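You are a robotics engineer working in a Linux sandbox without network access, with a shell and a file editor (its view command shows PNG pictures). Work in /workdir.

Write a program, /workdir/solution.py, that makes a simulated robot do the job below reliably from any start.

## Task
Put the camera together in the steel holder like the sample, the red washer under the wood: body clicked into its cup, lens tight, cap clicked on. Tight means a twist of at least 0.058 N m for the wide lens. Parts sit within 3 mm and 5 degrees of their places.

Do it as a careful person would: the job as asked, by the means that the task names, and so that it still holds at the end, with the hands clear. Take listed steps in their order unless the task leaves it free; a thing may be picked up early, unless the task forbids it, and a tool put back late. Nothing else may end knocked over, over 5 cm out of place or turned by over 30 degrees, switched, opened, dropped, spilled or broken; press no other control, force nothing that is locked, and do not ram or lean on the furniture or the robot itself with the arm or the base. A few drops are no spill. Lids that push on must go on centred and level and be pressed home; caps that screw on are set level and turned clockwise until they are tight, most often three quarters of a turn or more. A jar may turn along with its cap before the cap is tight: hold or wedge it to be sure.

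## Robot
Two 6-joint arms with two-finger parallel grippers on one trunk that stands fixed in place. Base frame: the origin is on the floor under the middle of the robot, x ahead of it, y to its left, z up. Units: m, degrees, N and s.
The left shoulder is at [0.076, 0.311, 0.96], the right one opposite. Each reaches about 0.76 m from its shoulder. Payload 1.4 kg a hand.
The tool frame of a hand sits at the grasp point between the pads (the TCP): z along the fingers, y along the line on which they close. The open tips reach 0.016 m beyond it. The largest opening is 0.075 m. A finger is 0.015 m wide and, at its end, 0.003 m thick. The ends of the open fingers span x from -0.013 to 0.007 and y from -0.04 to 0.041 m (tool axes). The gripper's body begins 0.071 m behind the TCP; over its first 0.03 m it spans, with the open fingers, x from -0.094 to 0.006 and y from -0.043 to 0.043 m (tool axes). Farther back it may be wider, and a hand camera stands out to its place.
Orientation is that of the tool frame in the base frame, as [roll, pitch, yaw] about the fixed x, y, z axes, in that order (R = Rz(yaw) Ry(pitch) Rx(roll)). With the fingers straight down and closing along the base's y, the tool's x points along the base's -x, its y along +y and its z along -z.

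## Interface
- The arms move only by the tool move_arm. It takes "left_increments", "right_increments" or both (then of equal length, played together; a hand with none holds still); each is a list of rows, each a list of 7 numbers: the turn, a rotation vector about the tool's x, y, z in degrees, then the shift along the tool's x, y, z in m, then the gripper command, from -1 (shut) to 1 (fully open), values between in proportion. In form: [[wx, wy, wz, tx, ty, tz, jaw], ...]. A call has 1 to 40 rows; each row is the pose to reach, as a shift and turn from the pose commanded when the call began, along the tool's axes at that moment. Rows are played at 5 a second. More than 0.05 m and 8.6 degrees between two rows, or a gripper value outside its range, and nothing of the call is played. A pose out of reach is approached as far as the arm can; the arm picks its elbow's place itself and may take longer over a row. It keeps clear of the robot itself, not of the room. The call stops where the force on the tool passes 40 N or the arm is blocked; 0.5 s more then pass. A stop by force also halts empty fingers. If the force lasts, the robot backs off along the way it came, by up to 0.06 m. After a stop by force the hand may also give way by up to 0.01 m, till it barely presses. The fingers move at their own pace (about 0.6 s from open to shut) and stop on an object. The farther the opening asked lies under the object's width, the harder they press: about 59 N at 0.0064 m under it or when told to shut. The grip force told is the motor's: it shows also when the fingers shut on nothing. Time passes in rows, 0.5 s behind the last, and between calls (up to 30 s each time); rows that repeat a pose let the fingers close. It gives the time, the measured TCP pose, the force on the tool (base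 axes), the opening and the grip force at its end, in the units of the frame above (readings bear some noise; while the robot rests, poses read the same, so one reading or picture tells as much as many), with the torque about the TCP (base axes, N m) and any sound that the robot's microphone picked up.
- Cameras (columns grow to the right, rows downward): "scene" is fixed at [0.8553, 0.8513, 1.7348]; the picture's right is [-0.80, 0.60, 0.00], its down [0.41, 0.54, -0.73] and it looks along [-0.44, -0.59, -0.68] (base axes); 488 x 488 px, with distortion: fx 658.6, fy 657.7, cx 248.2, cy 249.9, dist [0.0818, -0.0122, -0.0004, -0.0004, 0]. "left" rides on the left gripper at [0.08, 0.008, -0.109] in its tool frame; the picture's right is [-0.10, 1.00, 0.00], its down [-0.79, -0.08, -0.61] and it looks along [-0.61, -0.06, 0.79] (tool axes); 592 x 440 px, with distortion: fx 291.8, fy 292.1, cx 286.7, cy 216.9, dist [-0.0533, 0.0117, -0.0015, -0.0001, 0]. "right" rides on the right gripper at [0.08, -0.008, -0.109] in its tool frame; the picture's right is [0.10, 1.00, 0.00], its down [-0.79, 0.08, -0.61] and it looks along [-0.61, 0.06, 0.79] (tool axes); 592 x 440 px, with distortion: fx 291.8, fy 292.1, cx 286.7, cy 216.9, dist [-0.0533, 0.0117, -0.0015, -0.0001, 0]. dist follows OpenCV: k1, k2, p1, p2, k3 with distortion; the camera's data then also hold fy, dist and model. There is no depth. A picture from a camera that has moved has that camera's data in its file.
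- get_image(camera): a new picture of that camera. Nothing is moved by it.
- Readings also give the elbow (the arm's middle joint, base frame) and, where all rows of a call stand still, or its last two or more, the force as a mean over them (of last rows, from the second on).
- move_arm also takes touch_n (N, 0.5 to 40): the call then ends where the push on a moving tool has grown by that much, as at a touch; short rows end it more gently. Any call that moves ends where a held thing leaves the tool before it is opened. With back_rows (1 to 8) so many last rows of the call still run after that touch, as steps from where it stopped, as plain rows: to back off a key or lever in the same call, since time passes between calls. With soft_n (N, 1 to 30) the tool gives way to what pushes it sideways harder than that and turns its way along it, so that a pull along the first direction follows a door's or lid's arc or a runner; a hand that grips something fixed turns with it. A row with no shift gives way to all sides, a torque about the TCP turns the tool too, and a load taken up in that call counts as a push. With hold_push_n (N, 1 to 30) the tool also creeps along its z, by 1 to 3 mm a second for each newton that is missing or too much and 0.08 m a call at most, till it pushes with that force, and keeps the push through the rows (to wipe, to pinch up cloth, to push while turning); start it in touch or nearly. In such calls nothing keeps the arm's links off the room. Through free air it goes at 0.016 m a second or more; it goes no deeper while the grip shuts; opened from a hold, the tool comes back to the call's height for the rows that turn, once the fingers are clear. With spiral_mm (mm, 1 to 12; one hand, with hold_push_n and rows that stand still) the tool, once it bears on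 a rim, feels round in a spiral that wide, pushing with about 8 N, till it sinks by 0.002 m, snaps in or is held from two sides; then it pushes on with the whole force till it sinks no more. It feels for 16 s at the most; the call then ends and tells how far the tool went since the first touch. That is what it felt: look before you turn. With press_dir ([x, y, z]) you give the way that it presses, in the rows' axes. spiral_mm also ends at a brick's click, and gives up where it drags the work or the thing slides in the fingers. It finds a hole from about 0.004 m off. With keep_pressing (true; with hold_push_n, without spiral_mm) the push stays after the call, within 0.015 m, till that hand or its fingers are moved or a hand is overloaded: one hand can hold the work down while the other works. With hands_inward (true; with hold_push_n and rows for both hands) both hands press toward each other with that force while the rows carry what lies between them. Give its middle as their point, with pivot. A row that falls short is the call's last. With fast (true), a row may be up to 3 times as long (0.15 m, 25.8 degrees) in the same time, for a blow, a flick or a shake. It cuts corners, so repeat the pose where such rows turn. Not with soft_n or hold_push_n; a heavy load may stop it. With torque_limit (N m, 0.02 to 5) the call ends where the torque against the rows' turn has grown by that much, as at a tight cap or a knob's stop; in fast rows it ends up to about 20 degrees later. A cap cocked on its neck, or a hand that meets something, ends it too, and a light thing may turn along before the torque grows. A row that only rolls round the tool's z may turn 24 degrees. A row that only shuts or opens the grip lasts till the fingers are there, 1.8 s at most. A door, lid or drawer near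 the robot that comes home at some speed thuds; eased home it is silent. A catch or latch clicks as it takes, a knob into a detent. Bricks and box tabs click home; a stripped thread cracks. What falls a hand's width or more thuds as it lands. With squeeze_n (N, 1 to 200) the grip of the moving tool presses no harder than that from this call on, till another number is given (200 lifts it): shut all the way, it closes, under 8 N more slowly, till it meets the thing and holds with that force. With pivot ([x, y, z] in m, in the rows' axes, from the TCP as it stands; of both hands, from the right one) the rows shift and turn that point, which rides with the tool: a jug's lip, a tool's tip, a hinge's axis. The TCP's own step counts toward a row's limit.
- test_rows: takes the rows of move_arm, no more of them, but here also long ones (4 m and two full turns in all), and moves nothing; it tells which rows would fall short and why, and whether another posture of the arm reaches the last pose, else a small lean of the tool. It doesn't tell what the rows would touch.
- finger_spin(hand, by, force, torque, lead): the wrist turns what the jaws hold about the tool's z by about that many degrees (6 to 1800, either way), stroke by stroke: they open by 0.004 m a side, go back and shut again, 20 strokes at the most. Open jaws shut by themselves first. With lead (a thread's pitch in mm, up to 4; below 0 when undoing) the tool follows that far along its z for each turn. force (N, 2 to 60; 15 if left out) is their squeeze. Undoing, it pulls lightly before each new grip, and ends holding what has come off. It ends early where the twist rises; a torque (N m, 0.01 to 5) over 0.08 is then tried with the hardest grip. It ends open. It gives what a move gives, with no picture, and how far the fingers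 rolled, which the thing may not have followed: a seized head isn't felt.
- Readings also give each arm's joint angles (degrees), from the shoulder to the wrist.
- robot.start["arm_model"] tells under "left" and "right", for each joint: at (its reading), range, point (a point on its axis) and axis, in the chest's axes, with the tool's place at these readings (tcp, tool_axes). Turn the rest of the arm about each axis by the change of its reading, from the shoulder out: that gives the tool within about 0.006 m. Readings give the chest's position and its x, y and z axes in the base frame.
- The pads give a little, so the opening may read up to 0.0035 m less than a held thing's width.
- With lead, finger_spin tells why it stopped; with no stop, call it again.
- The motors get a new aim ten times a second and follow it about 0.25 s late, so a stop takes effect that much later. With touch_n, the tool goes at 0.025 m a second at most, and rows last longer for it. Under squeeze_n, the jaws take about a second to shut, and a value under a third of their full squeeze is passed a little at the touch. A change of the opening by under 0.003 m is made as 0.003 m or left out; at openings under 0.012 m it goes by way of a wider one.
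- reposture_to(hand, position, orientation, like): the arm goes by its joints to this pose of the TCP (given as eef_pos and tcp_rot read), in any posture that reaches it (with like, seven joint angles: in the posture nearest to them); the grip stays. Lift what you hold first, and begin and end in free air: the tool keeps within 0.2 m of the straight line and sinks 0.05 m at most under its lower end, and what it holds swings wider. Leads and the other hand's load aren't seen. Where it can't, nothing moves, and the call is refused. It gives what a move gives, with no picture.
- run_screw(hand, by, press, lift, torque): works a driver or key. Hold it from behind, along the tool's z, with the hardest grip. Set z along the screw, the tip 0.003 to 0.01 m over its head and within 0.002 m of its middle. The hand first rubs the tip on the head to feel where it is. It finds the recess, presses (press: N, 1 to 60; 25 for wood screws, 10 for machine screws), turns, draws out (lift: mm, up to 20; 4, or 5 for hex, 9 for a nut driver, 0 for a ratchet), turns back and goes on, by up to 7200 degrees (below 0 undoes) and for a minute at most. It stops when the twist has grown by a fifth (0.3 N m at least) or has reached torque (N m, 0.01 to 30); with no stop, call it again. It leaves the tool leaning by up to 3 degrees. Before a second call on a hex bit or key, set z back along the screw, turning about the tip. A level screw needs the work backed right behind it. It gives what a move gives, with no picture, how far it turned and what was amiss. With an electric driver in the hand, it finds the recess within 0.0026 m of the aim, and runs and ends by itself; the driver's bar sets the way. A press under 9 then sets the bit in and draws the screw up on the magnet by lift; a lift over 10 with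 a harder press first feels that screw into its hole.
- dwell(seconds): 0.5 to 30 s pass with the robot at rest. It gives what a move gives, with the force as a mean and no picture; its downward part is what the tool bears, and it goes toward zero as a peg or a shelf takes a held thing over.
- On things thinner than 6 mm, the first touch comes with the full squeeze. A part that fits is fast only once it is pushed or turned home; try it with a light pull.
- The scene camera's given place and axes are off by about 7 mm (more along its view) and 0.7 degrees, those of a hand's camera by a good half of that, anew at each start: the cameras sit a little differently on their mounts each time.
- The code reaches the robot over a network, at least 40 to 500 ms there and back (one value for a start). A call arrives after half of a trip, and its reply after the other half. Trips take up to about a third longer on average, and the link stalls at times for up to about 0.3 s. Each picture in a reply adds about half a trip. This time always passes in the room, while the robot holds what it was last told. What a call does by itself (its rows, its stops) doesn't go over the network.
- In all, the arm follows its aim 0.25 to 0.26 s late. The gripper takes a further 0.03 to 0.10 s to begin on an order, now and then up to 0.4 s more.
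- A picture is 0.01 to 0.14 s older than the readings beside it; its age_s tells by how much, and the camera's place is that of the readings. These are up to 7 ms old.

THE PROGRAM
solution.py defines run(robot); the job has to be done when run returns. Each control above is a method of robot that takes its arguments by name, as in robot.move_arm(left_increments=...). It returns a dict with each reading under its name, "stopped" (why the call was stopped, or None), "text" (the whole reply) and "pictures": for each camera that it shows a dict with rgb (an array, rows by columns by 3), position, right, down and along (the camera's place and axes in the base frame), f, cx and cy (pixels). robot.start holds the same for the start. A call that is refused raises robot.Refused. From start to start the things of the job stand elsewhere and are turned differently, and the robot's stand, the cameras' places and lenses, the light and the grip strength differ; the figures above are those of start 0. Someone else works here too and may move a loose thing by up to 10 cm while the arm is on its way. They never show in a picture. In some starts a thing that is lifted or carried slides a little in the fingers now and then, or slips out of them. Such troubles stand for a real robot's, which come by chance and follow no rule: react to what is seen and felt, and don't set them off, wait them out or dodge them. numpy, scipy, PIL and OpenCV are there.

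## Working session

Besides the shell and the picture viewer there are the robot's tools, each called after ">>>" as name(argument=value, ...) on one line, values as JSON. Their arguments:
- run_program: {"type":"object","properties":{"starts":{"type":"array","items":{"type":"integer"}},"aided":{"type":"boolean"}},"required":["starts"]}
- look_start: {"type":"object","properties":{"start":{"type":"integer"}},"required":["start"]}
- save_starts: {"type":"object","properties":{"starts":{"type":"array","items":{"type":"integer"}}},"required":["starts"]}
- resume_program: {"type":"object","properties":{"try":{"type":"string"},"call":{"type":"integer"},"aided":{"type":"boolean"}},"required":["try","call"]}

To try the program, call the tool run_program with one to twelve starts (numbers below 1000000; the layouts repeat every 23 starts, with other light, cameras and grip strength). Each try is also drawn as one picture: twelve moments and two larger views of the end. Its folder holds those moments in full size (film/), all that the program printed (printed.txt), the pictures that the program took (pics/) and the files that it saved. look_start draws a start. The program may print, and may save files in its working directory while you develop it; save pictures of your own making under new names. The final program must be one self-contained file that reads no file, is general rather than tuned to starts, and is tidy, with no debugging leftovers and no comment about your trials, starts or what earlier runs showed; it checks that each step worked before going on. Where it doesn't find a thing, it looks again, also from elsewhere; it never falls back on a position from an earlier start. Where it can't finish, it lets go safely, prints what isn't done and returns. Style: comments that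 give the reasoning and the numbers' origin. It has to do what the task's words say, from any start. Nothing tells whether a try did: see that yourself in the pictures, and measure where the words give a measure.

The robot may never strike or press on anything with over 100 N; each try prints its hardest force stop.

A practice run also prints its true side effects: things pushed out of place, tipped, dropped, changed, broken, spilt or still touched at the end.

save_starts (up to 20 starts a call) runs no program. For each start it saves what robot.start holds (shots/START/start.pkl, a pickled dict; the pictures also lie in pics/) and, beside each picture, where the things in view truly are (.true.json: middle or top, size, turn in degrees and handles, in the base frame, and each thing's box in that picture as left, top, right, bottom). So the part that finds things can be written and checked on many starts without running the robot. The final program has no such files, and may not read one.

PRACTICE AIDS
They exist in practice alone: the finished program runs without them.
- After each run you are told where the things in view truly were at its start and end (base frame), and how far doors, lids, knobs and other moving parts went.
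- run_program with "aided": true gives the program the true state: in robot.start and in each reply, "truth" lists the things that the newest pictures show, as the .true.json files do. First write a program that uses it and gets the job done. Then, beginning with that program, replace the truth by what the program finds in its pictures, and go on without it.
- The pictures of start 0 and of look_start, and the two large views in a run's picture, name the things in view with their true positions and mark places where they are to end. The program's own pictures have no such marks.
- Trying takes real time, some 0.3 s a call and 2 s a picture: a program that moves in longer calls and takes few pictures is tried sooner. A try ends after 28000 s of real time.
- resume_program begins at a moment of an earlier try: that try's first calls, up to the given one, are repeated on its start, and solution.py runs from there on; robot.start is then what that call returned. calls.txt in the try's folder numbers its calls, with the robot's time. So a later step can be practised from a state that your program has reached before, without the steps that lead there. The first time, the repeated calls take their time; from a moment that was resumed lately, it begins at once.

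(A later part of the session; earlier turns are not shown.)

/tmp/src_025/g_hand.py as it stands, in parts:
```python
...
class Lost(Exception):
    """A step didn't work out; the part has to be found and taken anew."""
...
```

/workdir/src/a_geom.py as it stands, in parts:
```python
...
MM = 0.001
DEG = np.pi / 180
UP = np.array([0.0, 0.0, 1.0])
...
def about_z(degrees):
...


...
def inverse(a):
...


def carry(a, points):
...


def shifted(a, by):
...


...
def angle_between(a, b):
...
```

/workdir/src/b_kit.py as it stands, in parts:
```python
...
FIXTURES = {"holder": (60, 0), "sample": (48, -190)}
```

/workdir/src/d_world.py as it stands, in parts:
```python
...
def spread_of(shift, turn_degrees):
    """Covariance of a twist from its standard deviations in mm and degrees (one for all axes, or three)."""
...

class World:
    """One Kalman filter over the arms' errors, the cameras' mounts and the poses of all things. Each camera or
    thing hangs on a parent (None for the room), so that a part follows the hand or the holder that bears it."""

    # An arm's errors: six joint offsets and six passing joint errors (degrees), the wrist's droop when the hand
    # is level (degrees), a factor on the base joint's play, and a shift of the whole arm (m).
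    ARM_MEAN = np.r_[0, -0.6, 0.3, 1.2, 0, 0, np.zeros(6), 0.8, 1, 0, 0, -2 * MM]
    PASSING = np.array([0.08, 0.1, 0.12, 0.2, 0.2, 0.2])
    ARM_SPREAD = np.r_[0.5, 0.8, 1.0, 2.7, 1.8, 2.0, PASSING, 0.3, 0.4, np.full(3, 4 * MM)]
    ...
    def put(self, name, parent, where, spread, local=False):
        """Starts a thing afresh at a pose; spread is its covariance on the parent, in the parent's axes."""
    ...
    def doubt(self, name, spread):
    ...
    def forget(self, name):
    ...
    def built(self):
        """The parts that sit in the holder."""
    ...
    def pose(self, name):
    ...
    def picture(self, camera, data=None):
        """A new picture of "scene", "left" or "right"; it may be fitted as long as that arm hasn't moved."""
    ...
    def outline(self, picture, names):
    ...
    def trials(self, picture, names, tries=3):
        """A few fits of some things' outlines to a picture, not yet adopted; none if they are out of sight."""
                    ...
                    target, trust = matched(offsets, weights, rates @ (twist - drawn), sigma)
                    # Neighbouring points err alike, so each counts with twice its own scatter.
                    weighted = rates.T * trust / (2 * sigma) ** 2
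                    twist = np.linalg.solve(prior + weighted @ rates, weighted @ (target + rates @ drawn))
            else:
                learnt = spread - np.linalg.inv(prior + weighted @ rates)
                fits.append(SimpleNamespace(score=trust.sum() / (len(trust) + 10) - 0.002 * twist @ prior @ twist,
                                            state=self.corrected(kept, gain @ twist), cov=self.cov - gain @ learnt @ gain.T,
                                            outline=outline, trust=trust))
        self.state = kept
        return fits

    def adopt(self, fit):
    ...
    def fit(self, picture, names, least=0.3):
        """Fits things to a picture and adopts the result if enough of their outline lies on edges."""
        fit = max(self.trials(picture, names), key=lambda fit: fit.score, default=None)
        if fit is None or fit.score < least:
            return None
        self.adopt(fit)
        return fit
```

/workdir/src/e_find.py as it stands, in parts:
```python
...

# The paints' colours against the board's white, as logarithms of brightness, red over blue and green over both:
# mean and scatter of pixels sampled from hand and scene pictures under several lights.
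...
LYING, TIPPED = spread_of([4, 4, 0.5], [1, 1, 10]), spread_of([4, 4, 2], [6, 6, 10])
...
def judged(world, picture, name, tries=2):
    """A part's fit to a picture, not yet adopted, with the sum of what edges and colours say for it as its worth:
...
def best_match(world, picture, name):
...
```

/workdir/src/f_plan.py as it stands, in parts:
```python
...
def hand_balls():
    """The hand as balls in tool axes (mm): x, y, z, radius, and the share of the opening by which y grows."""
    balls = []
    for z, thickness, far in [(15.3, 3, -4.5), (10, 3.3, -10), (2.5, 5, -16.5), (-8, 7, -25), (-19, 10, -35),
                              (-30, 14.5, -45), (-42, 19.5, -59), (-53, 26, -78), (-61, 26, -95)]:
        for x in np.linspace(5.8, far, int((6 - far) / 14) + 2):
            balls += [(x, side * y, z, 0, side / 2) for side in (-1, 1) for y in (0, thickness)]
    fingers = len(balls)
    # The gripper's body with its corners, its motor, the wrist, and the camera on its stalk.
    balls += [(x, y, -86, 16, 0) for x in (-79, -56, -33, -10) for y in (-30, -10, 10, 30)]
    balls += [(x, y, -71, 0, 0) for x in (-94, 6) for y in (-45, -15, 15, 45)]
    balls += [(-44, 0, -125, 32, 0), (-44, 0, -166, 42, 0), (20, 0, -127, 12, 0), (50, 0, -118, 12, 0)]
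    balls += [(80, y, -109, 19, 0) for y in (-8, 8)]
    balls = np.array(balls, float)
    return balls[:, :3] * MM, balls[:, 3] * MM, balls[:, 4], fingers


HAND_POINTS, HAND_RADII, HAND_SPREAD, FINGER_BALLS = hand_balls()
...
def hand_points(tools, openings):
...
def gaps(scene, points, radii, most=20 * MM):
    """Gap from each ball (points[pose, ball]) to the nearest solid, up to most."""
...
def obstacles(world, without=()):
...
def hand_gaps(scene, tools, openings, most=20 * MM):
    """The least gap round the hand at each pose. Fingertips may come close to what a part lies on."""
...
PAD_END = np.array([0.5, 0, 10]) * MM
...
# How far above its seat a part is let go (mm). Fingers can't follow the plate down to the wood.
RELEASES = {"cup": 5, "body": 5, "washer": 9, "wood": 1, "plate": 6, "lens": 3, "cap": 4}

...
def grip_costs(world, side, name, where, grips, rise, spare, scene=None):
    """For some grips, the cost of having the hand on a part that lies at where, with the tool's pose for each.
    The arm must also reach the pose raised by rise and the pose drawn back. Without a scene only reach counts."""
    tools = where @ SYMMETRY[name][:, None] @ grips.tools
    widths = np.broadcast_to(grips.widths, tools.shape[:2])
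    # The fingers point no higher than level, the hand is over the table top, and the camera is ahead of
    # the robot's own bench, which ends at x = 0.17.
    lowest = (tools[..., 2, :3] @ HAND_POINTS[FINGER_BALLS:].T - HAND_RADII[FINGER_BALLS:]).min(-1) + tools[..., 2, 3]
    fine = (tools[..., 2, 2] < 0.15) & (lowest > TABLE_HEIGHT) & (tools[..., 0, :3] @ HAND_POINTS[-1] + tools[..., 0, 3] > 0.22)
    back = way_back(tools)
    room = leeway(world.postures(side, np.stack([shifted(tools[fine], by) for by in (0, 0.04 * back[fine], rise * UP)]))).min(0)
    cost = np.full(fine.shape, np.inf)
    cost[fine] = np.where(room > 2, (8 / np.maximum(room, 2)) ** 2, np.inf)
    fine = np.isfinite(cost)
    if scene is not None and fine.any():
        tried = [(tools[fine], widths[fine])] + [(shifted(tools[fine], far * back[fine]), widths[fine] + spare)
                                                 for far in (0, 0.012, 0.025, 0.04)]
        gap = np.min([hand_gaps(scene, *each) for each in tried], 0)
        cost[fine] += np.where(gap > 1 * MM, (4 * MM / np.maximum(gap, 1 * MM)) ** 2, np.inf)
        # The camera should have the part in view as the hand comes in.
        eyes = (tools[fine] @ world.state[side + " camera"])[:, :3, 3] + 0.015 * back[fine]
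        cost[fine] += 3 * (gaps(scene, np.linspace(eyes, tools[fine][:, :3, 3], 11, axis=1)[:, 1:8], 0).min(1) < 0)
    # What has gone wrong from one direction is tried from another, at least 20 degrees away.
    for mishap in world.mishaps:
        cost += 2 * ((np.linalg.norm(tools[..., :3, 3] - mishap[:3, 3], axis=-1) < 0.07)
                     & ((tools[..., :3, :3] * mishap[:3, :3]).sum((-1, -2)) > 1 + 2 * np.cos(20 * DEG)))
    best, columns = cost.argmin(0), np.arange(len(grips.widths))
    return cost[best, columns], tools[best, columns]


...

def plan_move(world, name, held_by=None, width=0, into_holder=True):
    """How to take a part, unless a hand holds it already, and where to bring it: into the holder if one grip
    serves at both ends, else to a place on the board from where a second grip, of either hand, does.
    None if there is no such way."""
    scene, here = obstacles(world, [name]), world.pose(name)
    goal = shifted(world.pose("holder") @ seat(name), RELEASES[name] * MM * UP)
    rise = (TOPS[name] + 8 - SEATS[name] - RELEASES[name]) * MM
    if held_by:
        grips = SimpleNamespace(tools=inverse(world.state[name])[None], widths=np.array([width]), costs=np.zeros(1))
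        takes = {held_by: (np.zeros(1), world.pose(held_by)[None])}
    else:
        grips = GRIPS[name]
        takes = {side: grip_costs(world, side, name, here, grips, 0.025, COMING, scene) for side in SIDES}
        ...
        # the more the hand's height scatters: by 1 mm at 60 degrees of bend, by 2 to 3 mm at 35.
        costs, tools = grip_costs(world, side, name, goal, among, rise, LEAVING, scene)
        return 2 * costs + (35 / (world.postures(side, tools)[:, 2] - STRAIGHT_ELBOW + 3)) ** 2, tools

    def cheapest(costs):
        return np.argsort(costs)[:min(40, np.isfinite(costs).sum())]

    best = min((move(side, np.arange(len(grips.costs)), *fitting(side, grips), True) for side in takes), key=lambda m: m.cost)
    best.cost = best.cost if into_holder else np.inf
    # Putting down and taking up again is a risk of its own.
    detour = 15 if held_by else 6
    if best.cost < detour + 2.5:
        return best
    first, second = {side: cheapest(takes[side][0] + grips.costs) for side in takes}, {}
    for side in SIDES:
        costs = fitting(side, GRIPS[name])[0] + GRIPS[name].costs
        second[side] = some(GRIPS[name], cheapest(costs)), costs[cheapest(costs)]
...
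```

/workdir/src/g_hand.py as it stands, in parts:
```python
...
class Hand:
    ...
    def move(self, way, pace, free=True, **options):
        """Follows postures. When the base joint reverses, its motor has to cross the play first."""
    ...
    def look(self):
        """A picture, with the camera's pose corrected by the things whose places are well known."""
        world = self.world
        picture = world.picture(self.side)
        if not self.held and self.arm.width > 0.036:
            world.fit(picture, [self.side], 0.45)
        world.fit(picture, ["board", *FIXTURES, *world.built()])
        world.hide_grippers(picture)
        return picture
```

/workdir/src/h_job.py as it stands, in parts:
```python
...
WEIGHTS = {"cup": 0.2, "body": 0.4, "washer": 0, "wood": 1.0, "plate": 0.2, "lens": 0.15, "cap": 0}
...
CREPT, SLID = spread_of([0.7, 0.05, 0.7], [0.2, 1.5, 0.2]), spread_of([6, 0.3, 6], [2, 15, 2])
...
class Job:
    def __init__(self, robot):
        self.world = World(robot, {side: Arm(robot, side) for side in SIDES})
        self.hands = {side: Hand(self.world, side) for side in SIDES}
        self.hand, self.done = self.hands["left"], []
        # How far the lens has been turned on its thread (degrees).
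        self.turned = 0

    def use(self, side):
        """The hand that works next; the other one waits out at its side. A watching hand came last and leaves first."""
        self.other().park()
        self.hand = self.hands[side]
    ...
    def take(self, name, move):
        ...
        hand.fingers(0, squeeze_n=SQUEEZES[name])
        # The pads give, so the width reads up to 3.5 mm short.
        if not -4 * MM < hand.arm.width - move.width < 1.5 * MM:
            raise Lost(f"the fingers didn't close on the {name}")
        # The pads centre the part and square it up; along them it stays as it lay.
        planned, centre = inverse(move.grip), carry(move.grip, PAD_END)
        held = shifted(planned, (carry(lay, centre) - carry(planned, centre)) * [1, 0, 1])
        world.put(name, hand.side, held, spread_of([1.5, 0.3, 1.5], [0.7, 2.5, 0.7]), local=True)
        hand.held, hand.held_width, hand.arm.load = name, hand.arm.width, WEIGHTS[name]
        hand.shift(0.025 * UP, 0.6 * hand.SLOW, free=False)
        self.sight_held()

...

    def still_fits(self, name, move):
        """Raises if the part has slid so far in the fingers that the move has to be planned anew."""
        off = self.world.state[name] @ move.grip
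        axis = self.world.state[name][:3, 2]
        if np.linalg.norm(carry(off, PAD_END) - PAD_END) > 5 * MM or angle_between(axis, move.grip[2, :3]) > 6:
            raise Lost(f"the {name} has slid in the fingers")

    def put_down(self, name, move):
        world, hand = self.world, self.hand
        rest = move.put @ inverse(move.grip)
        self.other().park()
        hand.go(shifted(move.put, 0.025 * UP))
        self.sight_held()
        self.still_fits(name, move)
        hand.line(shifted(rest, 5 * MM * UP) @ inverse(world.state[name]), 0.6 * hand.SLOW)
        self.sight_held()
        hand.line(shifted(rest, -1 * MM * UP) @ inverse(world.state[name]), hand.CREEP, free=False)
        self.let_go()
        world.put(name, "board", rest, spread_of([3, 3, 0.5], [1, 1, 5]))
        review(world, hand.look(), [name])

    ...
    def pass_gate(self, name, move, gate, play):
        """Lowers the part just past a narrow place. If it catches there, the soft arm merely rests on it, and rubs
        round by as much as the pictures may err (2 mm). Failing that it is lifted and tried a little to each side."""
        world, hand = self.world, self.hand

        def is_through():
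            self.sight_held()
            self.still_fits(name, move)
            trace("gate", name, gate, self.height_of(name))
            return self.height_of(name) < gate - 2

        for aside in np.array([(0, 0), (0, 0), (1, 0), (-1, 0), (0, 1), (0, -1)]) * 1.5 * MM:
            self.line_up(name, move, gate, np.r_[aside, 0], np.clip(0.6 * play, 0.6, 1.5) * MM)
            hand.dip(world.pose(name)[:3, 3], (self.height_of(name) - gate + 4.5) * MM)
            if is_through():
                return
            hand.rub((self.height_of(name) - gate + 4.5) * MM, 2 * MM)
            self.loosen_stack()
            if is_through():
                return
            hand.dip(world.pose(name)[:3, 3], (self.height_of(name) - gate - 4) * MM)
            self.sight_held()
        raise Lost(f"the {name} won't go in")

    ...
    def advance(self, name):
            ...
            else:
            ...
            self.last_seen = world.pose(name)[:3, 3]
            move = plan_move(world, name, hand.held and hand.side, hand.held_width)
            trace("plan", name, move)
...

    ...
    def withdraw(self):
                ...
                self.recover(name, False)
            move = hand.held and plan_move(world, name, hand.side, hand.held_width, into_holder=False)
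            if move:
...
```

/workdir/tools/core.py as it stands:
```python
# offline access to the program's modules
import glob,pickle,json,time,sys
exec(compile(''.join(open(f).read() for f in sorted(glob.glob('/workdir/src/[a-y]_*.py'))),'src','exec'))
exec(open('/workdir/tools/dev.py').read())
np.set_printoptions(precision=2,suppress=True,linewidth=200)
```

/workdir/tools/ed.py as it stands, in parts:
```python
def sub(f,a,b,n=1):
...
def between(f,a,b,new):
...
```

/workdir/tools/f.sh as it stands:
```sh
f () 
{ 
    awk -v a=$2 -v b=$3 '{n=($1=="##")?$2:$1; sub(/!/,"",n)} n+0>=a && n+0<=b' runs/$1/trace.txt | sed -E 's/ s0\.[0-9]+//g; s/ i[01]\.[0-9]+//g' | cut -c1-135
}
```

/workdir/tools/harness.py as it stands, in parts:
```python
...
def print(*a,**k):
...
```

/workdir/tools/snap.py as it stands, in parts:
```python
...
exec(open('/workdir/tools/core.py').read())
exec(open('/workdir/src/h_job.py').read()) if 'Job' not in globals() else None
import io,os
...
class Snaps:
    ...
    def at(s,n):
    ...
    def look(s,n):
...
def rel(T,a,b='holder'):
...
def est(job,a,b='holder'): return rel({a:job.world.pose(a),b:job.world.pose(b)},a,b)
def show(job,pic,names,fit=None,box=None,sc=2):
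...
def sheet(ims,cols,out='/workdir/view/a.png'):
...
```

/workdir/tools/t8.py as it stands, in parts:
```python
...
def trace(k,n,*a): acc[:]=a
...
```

```bash
cd /workdir && export OMP_NUM_THREADS=1; cat > /tmp/q.py <<'E'
exec(open('/workdir/tools/snap.py').read())
S=Snaps('034_start6')
for n in [620,624,627,630,634,640,644,655,682,700]:
    job,T,pic=S.look(n); w=job.world; h=job.hand
    P=hand_points(h.pose()[None],h.arm.width)
    g=gaps(obstacles(w,['body']),P,HAND_RADII)[0]
    k=np.argsort(g)[:3]
    print(n,[(np.round(HAND_POINTS[i]*1e3).tolist(),round(g[i]*1e3,1)) for i in k],'cam z',round((w.pose('left camera')[2,3]-w.pose('board')[2,3])*1e3,1),'lean %.1f'%angle_between(h.pose()[:3,2],-UP), np.round(T['board'][:3,3]*1e3), np.round(w.state['left camera'][:3,3]*1e3,1))
E
python3 /tmp/q.py
```

```text
620 [([80.0, -8.0, -109.0], np.float64(13.8)), ([80.0, 8.0, -109.0], np.float64(14.2)), ([6.0, 0.0, 15.0], np.float64(20.0))] cam z 28.5 lean 80.8 [596.  59. 758.] [  84.6    6.7 -106.9]
624 [([80.0, -8.0, -109.0], np.float64(3.7)), ([80.0, 8.0, -109.0], np.float64(3.9)), ([6.0, 0.0, 15.0], np.float64(20.0))] cam z 18.2 lean 80.7 [596.  59. 758.] [  84.6    6.7 -106.8]
627 [([80.0, -8.0, -109.0], np.float64(4.0)), ([80.0, 8.0, -109.0], np.float64(4.0)), ([6.0, 0.0, 15.0], np.float64(20.0))] cam z 18.4 lean 80.7 [596.  59. 758.] [  84.6    6.7 -106.8]
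630 [([80.0, -8.0, -109.0], np.float64(0.9)), ([80.0, 8.0, -109.0], np.float64(1.0)), ([6.0, 0.0, 15.0], np.float64(20.0))] cam z 15.4 lean 80.5 [597.  59. 758.] [  84.6    6.7 -106.8]
634 [([80.0, -8.0, -109.0], np.float64(1.0)), ([80.0, 8.0, -109.0], np.float64(1.1)), ([6.0, 0.0, 15.0], np.float64(20.0))] cam z 15.4 lean 81.0 [597.  59. 758.] [  84.6    6.7 -106.8]
640 [([80.0, -8.0, -109.0], np.float64(1.2)), ([80.0, 8.0, -109.0], np.float64(1.2)), ([6.0, 0.0, 15.0], np.float64(20.0))] cam z 15.6 lean 81.0 [597.  59. 758.] [  84.6    6.7 -106.9]
644 [([80.0, -8.0, -109.0], np.float64(1.4)), ([80.0, 8.0, -109.0], np.float64(1.4)), ([6.0, 0.0, 15.0], np.float64(20.0))] cam z 15.8 lean 81.7 [597.  59. 758.] [  84.6    6.7 -106.9]
655 [([80.0, -8.0, -109.0], np.float64(2.2)), ([80.0, 8.0, -109.0], np.float64(2.3)), ([6.0, 0.0, 15.0], np.float64(20.0))] cam z 16.7 lean 81.1 [597.  59. 758.] [  84.6    6.7 -106.9]
682 [([80.0, -8.0, -109.0], np.float64(1.5)), ([80.0, 8.0, -109.0], np.float64(1.6)), ([6.0, 0.0, 15.0], np.float64(20.0))] cam z 15.9 lean 81.4 [597.  59. 758.] [  84.6    6.7 -106.9]
700 [([80.0, 8.0, -109.0], np.float64(1.7)), ([80.0, -8.0, -109.0], np.float64(1.8)), ([6.0, 0.0, 15.0], np.float64(20.0))] cam z 16.1 lean 82.9 [597.  59. 758.] [  84.6    6.7 -106.9]
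```

```bash
cd /workdir && export OMP_NUM_THREADS=1; cat > /tmp/q.py <<'E'
exec(open('/workdir/tools/snap.py').read())
for run,calls in [('034_start6',[132,135,141,151,161,608,614,624]),('034_start2',None),('034_start10',None),('034_start19',None)]:
  S=Snaps(run)
  if calls is None:
      calls=[int(l.split()[0])-1 for l in open(S.d+'/trace.txt') if ' held body' in l and l.count('[')==3][-6::2]
  for n0 in calls:
   for n in (n0,n0+1):
    job,T,pic=S.look(n); w=job.world
    if n==n0: pass
    st,cov=w.state,w.cov; row=[]
    for roll in range(-40,41,10):
        w.state,w.cov=dict(st),cov.copy()
        w.state['body']=st['body']@pose([0,0,0],about_z(roll))
        w.doubt('body',CREPT)
        f=judged(w,pic,'body',2); row.append(f.score)
    w.state=st
    print(run,n,pic.camera[0],rel(T,'body').split()[-1],est(job,'body').split()[-1],' '.join('%.2f'%v for v in row),'best',10*np.argmax(row)-40)
E
python3 /tmp/q.py; python3 tools/v.py 034_start6 body 132 133 151 152 614 615
```

```text
034_start6 132 l y116 y90 0.68 0.68 0.68 0.69 0.68 0.68 0.69 0.68 0.69 best 20
034_start6 133 r y116 y90 0.52 0.52 0.53 0.54 0.54 0.56 0.54 0.55 0.54 best 10
034_start6 135 l y117 y91 0.69 0.69 0.70 0.69 0.69 0.69 0.70 0.69 0.70 best 20
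034_start6 136 r y117 y91 0.52 0.53 0.53 0.54 0.53 0.56 0.55 0.54 0.54 best 10
034_start6 141 l y118 y91 0.66 0.66 0.67 0.67 0.66 0.67 0.67 0.66 0.67 best -20
034_start6 142 r y118 y91 0.49 0.49 0.48 0.49 0.49 0.50 0.50 0.50 0.50 best 20
034_start6 151 l y118 y90 0.64 0.63 0.63 0.64 0.63 0.63 0.64 0.61 0.63 best -10
034_start6 152 r y118 y90 0.46 0.44 0.44 0.43 0.44 0.44 0.47 0.47 0.45 best 20
034_start6 161 l y118 y91 0.60 0.60 0.59 0.59 0.58 0.60 0.60 0.59 0.60 best -30
034_start6 162 r y118 y91 0.46 0.45 0.44 0.44 0.46 0.46 0.47 0.48 0.48 best 30
034_start6 608 l y89 y90 0.60 0.61 0.62 0.63 0.63 0.63 0.62 0.61 0.59 best 10
034_start6 609 r y89 y90 0.59 0.59 0.59 0.57 0.58 0.58 0.58 0.58 0.59 best -30
034_start6 614 l y90 y90 0.55 0.56 0.58 0.59 0.59 0.59 0.58 0.57 0.55 best 0
034_start6 615 r y90 y90 0.47 0.46 0.47 0.49 0.47 0.49 0.47 0.46 0.48 best 10
034_start6 624 l y90 y90 0.54 0.56 0.58 0.57 0.58 0.57 0.56 0.56 0.54 best 0
034_start6 625 r y90 y90 0.39 0.37 0.39 0.38 0.40 0.40 0.38 0.39 0.41 best 40
034_start2 133 r y86 y90 0.60 0.59 0.59 0.60 0.60 0.58 0.59 0.58 0.59 best 0
034_start2 134 l y86 y90 0.61 0.63 0.65 0.63 0.63 0.63 0.63 0.63 0.60 best -20
034_start2 139 r y87 y90 0.56 0.55 0.55 0.55 0.57 0.56 0.54 0.53 0.56 best 0
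034_start2 140 l y87 y90 0.57 0.57 0.58 0.59 0.56 0.58 0.59 0.58 0.55 best -10
034_start2 145 r y86 y90 0.53 0.52 0.53 0.53 0.54 0.54 0.52 0.53 0.53 best 10
034_start2 146 l y86 y90 0.51 0.51 0.52 0.54 0.54 0.52 0.51 0.51 0.49 best -10
034_start10 159 l y90 y90 0.65 0.65 0.66 0.67 0.66 0.66 0.66 0.66 0.65 best -10
034_start10 160 r y90 y90 0.53 0.55 0.55 0.56 0.57 0.56 0.55 0.54 0.55 best 0
034_start10 165 l y89 y90 0.65 0.65 0.67 0.66 0.66 0.67 0.66 0.66 0.65 best -20
034_start10 166 r y89 y89 0.50 0.52 0.50 0.53 0.54 0.53 0.52 0.52 0.51 best 0
034_start10 174 l y90 y90 0.58 0.59 0.62 0.62 0.62 0.61 0.60 0.60 0.59 best -10
034_start10 175 r y90 y90 0.50 0.51 0.50 0.51 0.53 0.52 0.51 0.52 0.52 best 0
034_start19 125 l y90 y90 0.68 0.68 0.67 0.68 0.68 0.68 0.67 0.67 0.68 best 0
034_start19 126 r y90 y90 0.49 0.49 0.51 0.51 0.53 0.54 0.53 0.52 0.52 best 10
034_start19 135 l y90 y90 0.68 0.66 0.67 0.68 0.68 0.68 0.68 0.66 0.68 best 10
034_start19 136 r y90 y90 0.53 0.52 0.51 0.55 0.56 0.56 0.54 0.54 0.54 best 10
034_start19 143 l y90 y90 0.64 0.64 0.64 0.65 0.65 0.65 0.64 0.63 0.66 best 40
034_start19 144 r y90 y90 0.39 0.39 0.42 0.44 0.41 0.44 0.42 0.42 0.43 best 10
132 left camera w1.56 s0.68 i0.93 T body 0.4 0.7 57.6 t1.0 y116 E body -0.6 1.5 58.4 t0.3 y90
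133 right camera w1.40 s0.53 i0.78 T body 0.4 0.7 57.6 t1.0 y116 E body -0.9 1.6 58.5 t0.3 y90
151 left camera w1.55 s0.63 i0.67 T body 1.0 -1.0 32.6 t0.0 y118 E body -0.1 -0.6 32.5 t0.4 y90
152 right camera w1.37 s0.43 i0.61 T body 1.0 -1.0 32.6 t0.0 y118 E body -0.1 -0.6 32.5 t0.4 y90
614 left camera w1.54 s0.58 i0.80 T body -1.7 0.0 49.6 t1.0 y90 E body -1.6 0.1 49.5 t0.7 y90
615 right camera w1.37 s0.46 i0.61 T body -1.7 0.0 49.6 t1.0 y90 E body -1.7 0.1 49.5 t0.7 y90
```

View /workdir/view/a.png

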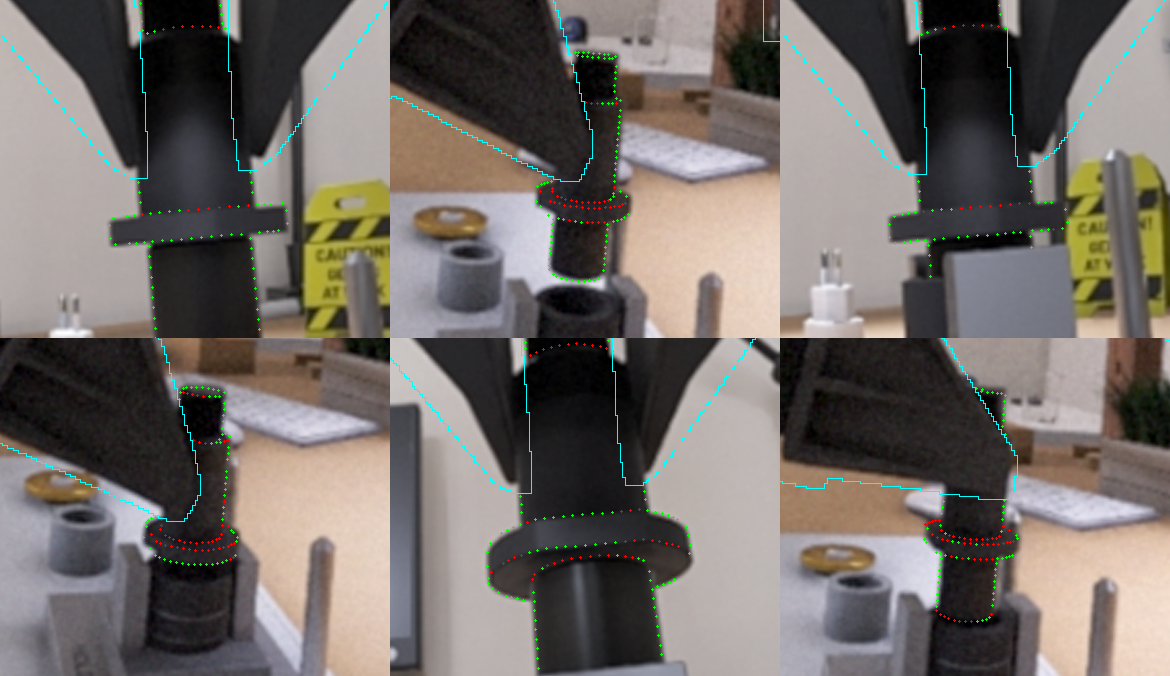

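```bash
cd /workdir && export OMP_NUM_THREADS=1; cat tools/ed.py /tmp/t4s.sh tools/t4.py; cat > /tmp/q.py <<'E'
exec(open('/workdir/tools/snap.py').read())
rng=np.random.default_rng(0); R=[]
for run in sys.argv[1:]:
  S=Snaps(run)
  for n in S.calls[1::4]:
    job,T,cam,data=S.at(n)
    if cam=='scene': continue
    w=job.world; row=[]
    st,cov=dict(w.state),w.cov.copy()
    for k in range(2):
        w.state,w.cov=dict(st),cov.copy()
        if k:
            a=rng.uniform(0,6.28); d=rng.uniform(.015,.1)
            w.state['holder']=shifted(st['holder'],[d*np.cos(a),d*np.sin(a),0])
        p=w.picture(cam,data)
        f=w.fit(p,["board",*FIXTURES,*w.built()])
        if f is None: row+=[-1,0,0]; continue
        o=np.isin(f.outline.owner,['holder',*w.built()])
        row+=[o.sum(),f.trust[o].mean() if o.any() else 0,f.score]
    R.append(row)
    if row[0]>60 and row[1]<.35 or row[0]<0: print(run,n,cam,np.round(row,2),job.hand.held)
R=np.array(R)
for c in (0,3):
    m=R[:,c]>100; print(m.sum(),len(R),np.percentile(R[m,c+1],[0,1,5,25,50,75,95,100]).round(2))
E
python3 /tmp/q.py 034_start1 034_start4 034_start2
```

```text
def sub(f,a,b,n=1):
    s=open('/workdir/src/'+f).read(); assert s.count(a)>=1,(f,a[:80]); assert n==0 or s.count(a)==1,('many',f,a[:80]); open('/workdir/src/'+f,'w').write(s.replace(a,b))
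def between(f,a,b,new):
    "replace from the start of a up to (not including) b"
    s=open('/workdir/src/'+f).read(); assert s.count(a)==1,(f,a,s.count(a)); i=s.index(a); j=s.index(b,i+len(a)) if b else len(s); open('/workdir/src/'+f,'w').write(s[:i]+new+s[j:])
export OMP_NUM_THREADS=1; cd /workdir; (python3 tools/t4.py 0 1 2 3 4 5 6 7 8 9 10 11 > /tmp/o1 2>&1 &  python3 tools/t4.py 12 13 14 15 16 17 18 19 20 21 22 > /tmp/o2 2>&1; wait)
cat /tmp/o1 /tmp/o2 | grep -v '  no ' | grep -v '^  cap' | awk '/^==/{printf "\n%s:",$2; next} {n=split($0,a,"|"); printf " %s",$1; for(i=2;i<=n;i++){split(a[i],b," "); printf " %s%s%s",b[1],b[2],b[4]}; if($0~/NONE/) printf " NONE"; printf " %s;",$NF}'
exec(open('tools/core.py').read())
class R: pass
def load(s):
    st=pickle.load(open(f'shots/{s}/start.pkl','rb')); T={}
    for f in glob.glob(f'shots/{s}/pics/*.true.json'):
        d=json.load(open(f)); T.update(true_poses(d if isinstance(d,list) else d.get('things',d)))
    if 'board' not in T:
        k='holder' if 'holder' in T else 'sample'
        T['board']=shifted(T[k],[-FIXTURES[k][0]*MM,-FIXTURES[k][1]*MM,0])
    for n,a in FIXTURES.items(): T.setdefault(n,shifted(T['board'],[a[0]*MM,a[1]*MM,0]))
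    for n,a in POSTS.items(): T.setdefault(n,shifted(T['board'],[a[0]*MM,a[1]*MM,.007]))
    return st,T
def descr(T): 
    z=T[:3,2]; return 'h%+4.0f l%3.0f'%(heading(z),angle_between(z,-UP))
if __name__=='__main__':
  for s in map(int,sys.argv[1:]):
    st,T=load(s); r=R(); r.start=st
    arms={a:Arm(r,a) for a in SIDES}; w=World(r,arms)
    for n in T: w.put(n,None,T[n],spread_of(1,1))
    print('==',s,T['holder'][:2,3])
    for n in SEATS:
        if n not in T: print('  no',n); w.put(n,'holder',seat(n),spread_of(1,1),True); continue
        o='  %-6s'%n; t=time.time()
        for hop in range(3):
            m=plan_move(w,n)
            if m is None: o+=' NONE'; break
            o+=' | %s c%.1f w%.0f z%.0f take %s put %s'%(m.side[0],m.cost,m.width*1e3,carry(m.grip,PAD_END)[2]*1e3,descr(m.take),descr(m.put))
            if m.final: break
            w.put(n,None,m.put@inverse(m.grip),spread_of(1,1))
        if m is None or hop or m.cost>4 or '-v' in sys.argv[0]: print(o,'%.1fs'%(time.time()-t))
        w.put(n,'holder',seat(n),spread_of(1,1),True)
111 129 [0.5  0.54 0.57 0.61 0.65 0.68 0.73 0.75]
49 129 [0.05 0.06 0.06 0.09 0.13 0.16 0.19 0.27]
```

```bash
cd /workdir && export OMP_NUM_THREADS=1; bash /tmp/t4s.sh > /tmp/before.txt; python3 - <<'E'
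exec(open('/workdir/tools/ed.py').read())
sub('f_plan.py','balls += [(80, y, -109, 19, 0) for y in (-8, 8)]','balls += [(80, y, -109, 20.5, 0) for y in (-8, 8)]')
sub('f_plan.py','RELEASES = {"cup": 5, "body": 5,','RELEASES = {"cup": 5, "body": 0,')
sub('f_plan.py','''    for mishap in world.mishaps:
        cost += 2 * ((np.linalg.norm(tools[..., :3, 3] - mishap[:3, 3], axis=-1) < 0.07)
                     & ((tools[..., :3, :3] * mishap[:3, :3]).sum((-1, -2)) > 1 + 2 * np.cos(20 * DEG)))
''','''    cost += 2 * np.any([(np.linalg.norm(tools[..., :3, 3] - mishap[:3, 3], axis=-1) < 0.07)
                        & ((tools[..., :3, :3] * mishap[:3, :3]).sum((-1, -2)) > 1 + 2 * np.cos(20 * DEG))
                        for mishap in world.mishaps], axis=0)
''')
sub('f_plan.py','def plan_move(world, name, held_by=None, width=0, into_holder=True):','def plan_move(world, name, held_by=None, width=0, reluctance=0):')
sub('f_plan.py','''    None if there is no such way."""
    scene, here''','''    reluctance is added to the cost of going straight to the holder. None if there is no way."""
    scene, here''')
sub('f_plan.py','best.cost = best.cost if into_holder else np.inf','best.cost += reluctance')
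sub('h_job.py','hand.held_width, into_holder=False)','hand.held_width, np.inf)')
sub('h_job.py','move = plan_move(world, name, hand.held and hand.side, hand.held_width)','move = plan_move(world, name, hand.held and hand.side, hand.held_width, 200 * bool(hand.held and self.bad_grip))')
sub('h_job.py','''        self.turned = 0

    def use''','''        self.turned = 0
        # Whether the part wouldn't go in as it is held now. Its roll between the pads shows in no picture.
        self.bad_grip = False

    def use''')
sub('h_job.py','''        raise Lost(f"the {name} won't go in")''','''        self.bad_grip = True
        raise Lost(f"the {name} won't go in")''')
sub('h_job.py','''hand.arm.load = name, hand.arm.width, WEIGHTS[name]
''','''hand.arm.load = name, hand.arm.width, WEIGHTS[name]
        self.bad_grip = False
''')
between('h_job.py','    def still_fits','    def put_down','''    def still_fits(self, name, move):
        """Raises if the part has slid so far in the fingers, or the holder on the board, that the move has to be
        planned anew. A small slide is enough where the hand has little room at the move's end."""
        world, held = self.world, self.world.state[name]
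        end = move.put @ inverse(move.grip)
        if move.final and np.linalg.norm((end - world.pose("holder"))[:2, 3]) > 12 * MM:
            raise Lost("the holder has been moved")
        room = hand_gaps(obstacles(world, [name]), (end @ inverse(held))[None], self.hand.arm.width)[0]
        if (np.linalg.norm(carry(held @ move.grip, PAD_END) - PAD_END) > 5 * MM or angle_between(held[:3, 2], move.grip[2, :3]) > 6
                or room < -0.5 * MM):
            raise Lost(f"the {name} has slid in the fingers")

''')
sub('g_hand.py','''        world.fit(picture, ["board", *FIXTURES, *world.built()])
''','''        take_bearings(world, picture)
''')
sub('e_find.py','''# The paints' colours against''','''def take_bearings(world, picture):
    """Corrects the camera's pose by the board and what stands on it. Half of the holder's outline or more lies on
    edges as a rule; with under a third someone may have moved it, and it is looked for within 0.1 m."""
    stack = ["holder", *world.built()]
    fit = best_fit(world.trials(picture, ["board", "sample", *stack]))
    support = fit.trust[np.isin(fit.owner, stack)] if fit.score else []
    if len(support) > 100 and support.mean() < 0.33:
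        world.fit(picture, ["board", "sample"])
        state, cov, fits = world.state, world.cov, []
        for x, y in itertools.product(np.linspace(-0.1, 0.1, 9), repeat=2):
            world.state, world.cov = dict(state), cov.copy()
            world.put("holder", "board", shifted(state["holder"], [x, y, 0]), spread_of([13, 13, 0.1], [0.05, 0.05, 12]), local=True)
            fits += world.trials(picture, stack, 1)
        world.state, world.cov = state, cov
        if best_fit(fits).score > 0.45:
            world.adopt(best_fit(fits))
    elif fit.score > 0.3:
        world.adopt(fit)


# The paints' colours against''')
sub('d_world.py','''                                            outline=outline, trust=trust))''','''                                            owner=outline.owner, trust=trust, outline=outline))''')
between('d_world.py','''        fit = max(self.trials(picture, names), key=lambda fit: fit.score, default=None)''',None,'''        fit = best_fit(self.trials(picture, names))
        if fit.score > least:
            self.adopt(fit)
        return fit.score > least
''')
sub('d_world.py','''class World:''','''def best_fit(fits):
    return max(fits, key=lambda fit: fit.score, default=SimpleNamespace(score=0))


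class World:''')
E
grep -n "\.fit(" src/*.py tools/*.py | head -20; bash /tmp/t4s.sh > /tmp/after.txt; diff /tmp/before.txt /tmp/after.txt | sed -E 's/ [0-9.]+s;/;/g' | cut -c1-200
```

```text
src/e_find.py:24:    if world.fit(picture, ["board", *FIXTURES], 0.35):
src/e_find.py:38:        world.fit(picture, ["board", "sample"])
src/e_find.py:224:        world.fit(picture, [name])
src/g_hand.py:136:            world.fit(picture, [self.side], 0.45)
src/h_job.py:155:                world.fit(picture, [name])
tools/t3.py:12:    p=w.picture('scene',st['pictures']['scene']); t=time.time(); f=w.fit(p,['board','holder','sample']); print('scene',f and f.support,time.time()-t,twist_between(T['board'],w.pose('board'))*[1e3,1e3,1e3,57,57,57])
tools/t3.py:19:            t=time.time(); p=w.picture(c,d); f0=w.fit(p,[c]); p=w.picture(c,d)
tools/t3.py:21:            f=w.fit(p,['board','holder','sample'])
3,11c3,11
< 1: wood rc11.6z19 rc1.6z18;
< 2: body rc4.8z50;
< 3: body lc7.9z47 lc0.6z42;
< 4: body lc8.8z47 rc0.7z43; wood rc11.7z16 lc1.9z18; plate lc11.5z7 rc3.2z7;
< 5: body lc7.5z47 lc0.7z42; wood rc12.4z19 rc2.1z18;
< 6: cup rc10.6z27 lc1.6z27; wood rc12.1z19 rc2.1z18;
< 7: body lc7.5z43;
< 8: body lc4.0z51;
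< 9: wood rc11.9z16 rc1.7z18;
---
> 1: wood rc11.6z19 rc1.6z18;
> 2: body lc7.5z44 lc0.6z43;
> 3: body lc8.0z47 lc0.7z50;
> 4: body lc8.9z47 rc0.8z43; wood rc11.7z16 lc1.9z18; plate lc11.5z7 rc3.2z7;
> 5: body lc7.6z47 lc0.8z42; wood rc12.4z19 rc2.1z18;
> 6: cup rc10.6z27 lc1.6z27; wood rc12.1z19 rc2.1z18;
> 7: body lc7.8z51;
> 8: body lc4.2z51;
> 9: wood rc12.0z16 rc1.7z18;
13,14c13,14
< 11: body lc7.7z44 lc0.7z42;
< 12: wood rc11.4z19 rc1.6z18;
---
> 11: body lc7.8z44 lc0.8z42;
> 12: wood rc11.4z19 rc1.6z18;
16c16
< 14: body lc8.7z54 lc0.8z43; wood rc12.9z16 lc1.6z18;
---
> 14: body lc8.8z54 lc0.8z43; wood rc12.9z16 lc1.6z18;
19,24c19,24
< 17: body lc8.5z44 lc0.6z42;
< 18: body lc8.8z8 lc0.7z43;
< 19: body lc8.8z56 lc0.6z42; wood lc11.9z16 lc1.7z18;
< 20: wood rc13.0z16 lc3.0z18;
< 21: body rc11.4z7 rc0.7z42; wood rc11.6z16 rc1.6z18;
< 22: cup lc10.3z27 lc1.5z27; body lc7.6z43; wood lc11.8z16 lc1.8z18;
\ No newline at end of file
---
> 17: body lc8.6z44 lc0.7z42;
> 18: body lc8.8z8 lc0.7z43;
> 19: body lc8.9z56 lc0.7z42; wood lc11.9z16 lc1.7z18;
> 20: wood rc13.0z16 lc3.0z18;
> 21: body rc11.5z7 rc0.8z42; wood rc11.7z16 rc1.6z18;
> 22: cup lc10.3z27 lc1.5z27; body lc10.4z44 lc0.7z43; wood lc11.8z16 lc1.8z18;
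\ No newline at end of file
```

```bash
cd /workdir && export OMP_NUM_THREADS=1; . tools/f.sh; f 034_start10 14 66; echo; f 034_start2 270 328; echo;  f 034_start2 466 530
```

```text
16 plan cup left relay c10.6 w31 take(h-17 l30) put(h-75 l30)
18 take cup [w1.14] T: -66.0 269.0 0.0 t0 y51 E: -79.1 273.0 15.5 t90 y73
20 take cup [w1.02] T: -66.0 269.0 0.0 t0 y51 E: -80.2 272.0 15.6 t89 y76
22 take cup [w0.92] T: -66.0 269.0 0.0 t0 y51 E: -81.2 272.0 15.6 t89 y77
25 held cup [w1.12] [w1.12] T: -66.0 270.0 23.0 t0 y51 E: -82.6 272.9 38.4 t81 y-11
## 25 cup: the cup has slid in the fingers
27 plan cup left relay c19.6 w29 take(h-12 l31) put(h-75 l22)
29 held cup [w1.19] [w1.15] T: -149.4 70.1 21.3 t10 y-11 E: -155.0 81.8 37.8 t88 y-73
31 held cup [w1.12] [w1.05] T: -149.3 65.4 5.3 t11 y-11 E: -154.8 77.0 21.0 t87 y-71
35 plan cup right final c1.6 w31 take(h110 l30) put(h-0 l60)
40 take cup [w0.94] T: -150.0 66.0 0.0 t0 y-11 E: -154.9 79.2 15.5 t90 y94
42 take cup [w0.93] T: -150.0 66.0 0.0 t0 y-11 E: -155.3 80.9 15.8 t90 y-39
44 take cup [w0.91] T: -150.0 66.0 0.0 t0 y-11 E: -154.6 81.5 15.9 t90 y-43
## 46 cup: the fingers didn't close on the cup
49 plan cup right final c2.2 w31 take(h76 l36) put(h-0 l60)
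51 take cup [w0.88] T: -149.0 68.0 0.0 t0 y-11 E: -152.7 82.7 15.9 t90 y-58
53 take cup [w0.87] T: -149.0 68.0 0.0 t0 y-11 E: -151.6 83.8 16.2 t89 y-64
55 take cup [w0.74] T: -149.0 68.0 0.0 t0 y-11 E: -151.4 84.4 16.2 t89 y-66
## 55 cup: the cup isn't where it was
61 plan cup right final c1.5 w31 take(h-7 l55) put(h-0 l55)
63 take cup [w1.64] T: -149.0 68.0 0.0 t0 y-11 E: -148.6 69.1 0.2 t1 y0
65 take cup [w1.62] T: -149.0 68.0 0.0 t0 y-11 E: -148.7 68.8 0.3 t0 y-0

272 inspect wood [w1.65] [-0.  -0.5 -0.4  0.   0.   0. ] T: 1.0 0.0 57.5 t0 y0 E: -0.1 -0.2 57.6 t0 y-0
272 plan plate left final c2.5 w46 take(h-68 l50) put(h-38 l50)
274 take plate [w1.60] T: -20.0 210.0 7.0 t0 y-90 E: -20.6 210.2 7.0 t0 y0
276 take plate [w1.39] T: -20.0 210.0 7.0 t0 y-90 E: -20.6 210.6 6.9 t0 y0
278 take plate [w1.22] T: -20.0 210.0 7.0 t0 y-90 E: -20.2 210.6 6.9 t0 y0
282 held plate [w1.10] [w1.00] T: -19.0 209.0 32.0 t1 y-85 E: -20.3 211.1 32.5 t1 y-68
283 watch -41.1 52.0
286 held plate [w2.38] [w2.20] [w2.22] T: 0.1 -2.9 110.0 t3 y-54 E: -1.3 -2.1 110.5 t3 y-38
293 held plate [w2.44] [w2.24] [w2.26] T: 2.0 0.0 108.0 t1 y-53 E: 0.8 0.4 108.4 t1 y-37
299 held plate [w1.64] [w2.25] [w2.41] T: 1.1 0.1 106.0 t5 y-52 E: -0.1 0.5 105.7 t8 y-37
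## 299 plate: the plate has slid in the fingers
302 plan plate left final c0.7 w44 take(h-37 l51) put(h-1 l60)
303 watch -3.1 82.0
307 held plate [w2.55] [w2.39] [w2.29] T: 0.0 -2.9 110.0 t3 y-16 E: -0.3 -3.1 109.5 t1 y-1
311 held plate [w2.59] [w2.38] [w2.36] T: 1.0 -1.9 108.0 t3 y-16 E: 0.5 -1.4 108.5 t3 y-1
316 held plate [w2.59] [w2.42] [w2.38] T: 0.0 -0.9 106.0 t2 y-16 E: -0.1 -0.8 106.9 t2 y-1
319 held plate [w2.65] [w2.45] [w2.48] T: -1.0 0.1 102.0 t2 y-16 E: -0.5 -0.4 102.6 t2 y-1
319 gate plate 104 102.6 T: -1.0 0.1 102.0 t2 y-16 E: -0.5 -0.4 102.6 t2 y-1
323 held plate [w2.61] [w2.42] [w2.46] T: 0.0 -0.9 100.0 t2 y-15 E: -0.3 -0.7 100.5 t2 y-1
323 gate plate 104 100.5 T: 0.0 -0.9 100.0 t2 y-15 E: -0.3 -0.7 100.5 t2 y-1

468 inspect lens [w1.69] [ 0.1 -0.   0.   0.   0.   0. ] T: 0.0 0.0 95.7 t0 y116 E: -0.8 0.1 97.3 t0 y-1
468 plan cap left final c5.0 w35 take(h45 l50) put(h-8 l50)
470 take cap [w1.66] T: -104.0 151.0 0.0 t0 y-2 E: -104.4 151.2 0.3 t1 y0
472 take cap [w1.62] T: -104.0 151.0 0.0 t0 y-2 E: -104.2 151.2 0.3 t1 y0
474 take cap [w1.24] T: -104.0 151.0 0.0 t0 y-2 E: -104.4 151.3 0.4 t0 y1
477 held cap [w1.58] [w1.49] T: -105.0 152.0 25.0 t0 y-1 E: -105.1 151.9 23.9 t6 y46
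## 477 cap: the cap has slid in the fingers
479 plan cap left final c4.9 w34 take(h45 l50) put(h7 l56)
480 watch 4.6 82.0
484 held cap [w2.41] [w2.50] [w2.48] T: 0.4 -0.5 121.0 t6 y-40 E: -0.8 -0.7 122.4 t6 y7
## 484 cap: the cap has slid in the fingers
488 plan cap left final c6.2 w34 take(h7 l56) put(h-16 l50)
489 watch -18.0 72.0
493 held cap [w2.35] [w2.13] [w2.15] T: 0.0 0.0 118.0 t0 y-62 E: -0.8 0.5 118.9 t0 y-15
499 held cap [w2.47] [w2.21] [w2.33] T: 1.0 0.0 115.0 t0 y-62 E: -0.1 0.2 115.9 t0 y-15
502 held cap [w2.46] [w2.17] [w2.31] T: 1.0 0.0 115.0 t0 y-61 E: -0.1 -0.2 116.2 t0 y-14
505 held cap [w2.46] [w2.29] [w2.32] T: 0.1 0.1 107.0 t1 y-61 E: -0.6 0.3 108.1 t1 y-14
505 gate cap 113 108.1 T: 0.1 0.1 107.0 t1 y-61 E: -0.6 0.3 108.1 t1 y-14
510 inspect cap [w1.73] [ 0.1  0.1  0.6  0.   0.  -0. ] T: 0.0 0.0 106.0 t0 y-61 E: -0.4 -0.2 106.2 t0 y-1
519 press 10
   !520 heard: snap
520 press 14
523 inspect cap [w1.70] [-0.2  0.  -0.4  0.   0.   0. ] T: 0.0 0.0 104.0 t0 y-61 E: -0.7 -0.1 105.4 t0 y-1
```

```bash
cd /workdir && export OMP_NUM_THREADS=1; cat > /tmp/q.py <<'E'
exec(open('/workdir/tools/snap.py').read())
S=Snaps('034_start10'); ims=[]
print(S.calls[:12])
for n in S.calls[1:10]:
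    job,T,pic=S.look(n); w=job.world
    if 'cup' not in T: continue
    had='cup' in w.state
    if had: f0=judged(w,pic,'cup'); e=est(job,'cup')
    w.forget('cup'); m=best_match(w,pic,'cup')
    w.put('cup','board',T['cup'],LYING); f=judged(w,pic,'cup')
    print(n,pic.camera,'tracked',had and ('%.2f'%f0.worth,e),'fresh %.2f'%m.worth, m.worth and 't%.0f'%angle_between(m.where[:3,2],UP),'true %.2f s%.2f i%.2f f%.2f'%(f.worth,f.score,f.in_sight,f.framed))
    if f.score and len(ims)<6:
        c=f.outline.pixels.mean(0); ims.append(show(job,pic,['cup'],f,np.r_[c-[75,65],c+[75,65]],sc=2.6))
sheet(ims,3)
E
python3 /tmp/q.py
```

```text
[3, 5, 7, 11, 13, 16, 18, 20, 22, 25, 29, 31]
5 left camera tracked False fresh 0.93 t90 true 1.43 s0.61 i0.57 f0.69
7 left camera tracked False fresh 0.79 t90 true 0.00 s0.00 i0.00 f0.00
11 right camera tracked False fresh 0.00 0 true 0.00 s0.00 i0.00 f0.00
13 right camera tracked False fresh 0.00 0 true 0.00 s0.00 i0.00 f0.00
16 left camera tracked False fresh 1.48 t90 true 1.39 s0.56 i1.00 f1.00
18 left camera tracked ('1.15', 'cup -79.1 273.0 15.5 t89.5 y73') fresh 1.60 t1 true 1.53 s0.68 i1.00 f1.00
20 left camera tracked ('1.00', 'cup -80.2 272.0 15.6 t89.4 y76') fresh 1.52 t1 true 1.47 s0.64 i1.00 f0.93
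22 left camera tracked ('0.87', 'cup -81.2 272.0 15.6 t89.0 y77') fresh 1.39 t0 true 1.47 s0.61 i1.00 f0.84
25 left camera tracked ('1.07', 'cup -81.6 272.8 39.5 t88.8 y-0') fresh 0.37 t90 true 1.38 s0.55 i0.83 f0.62
```

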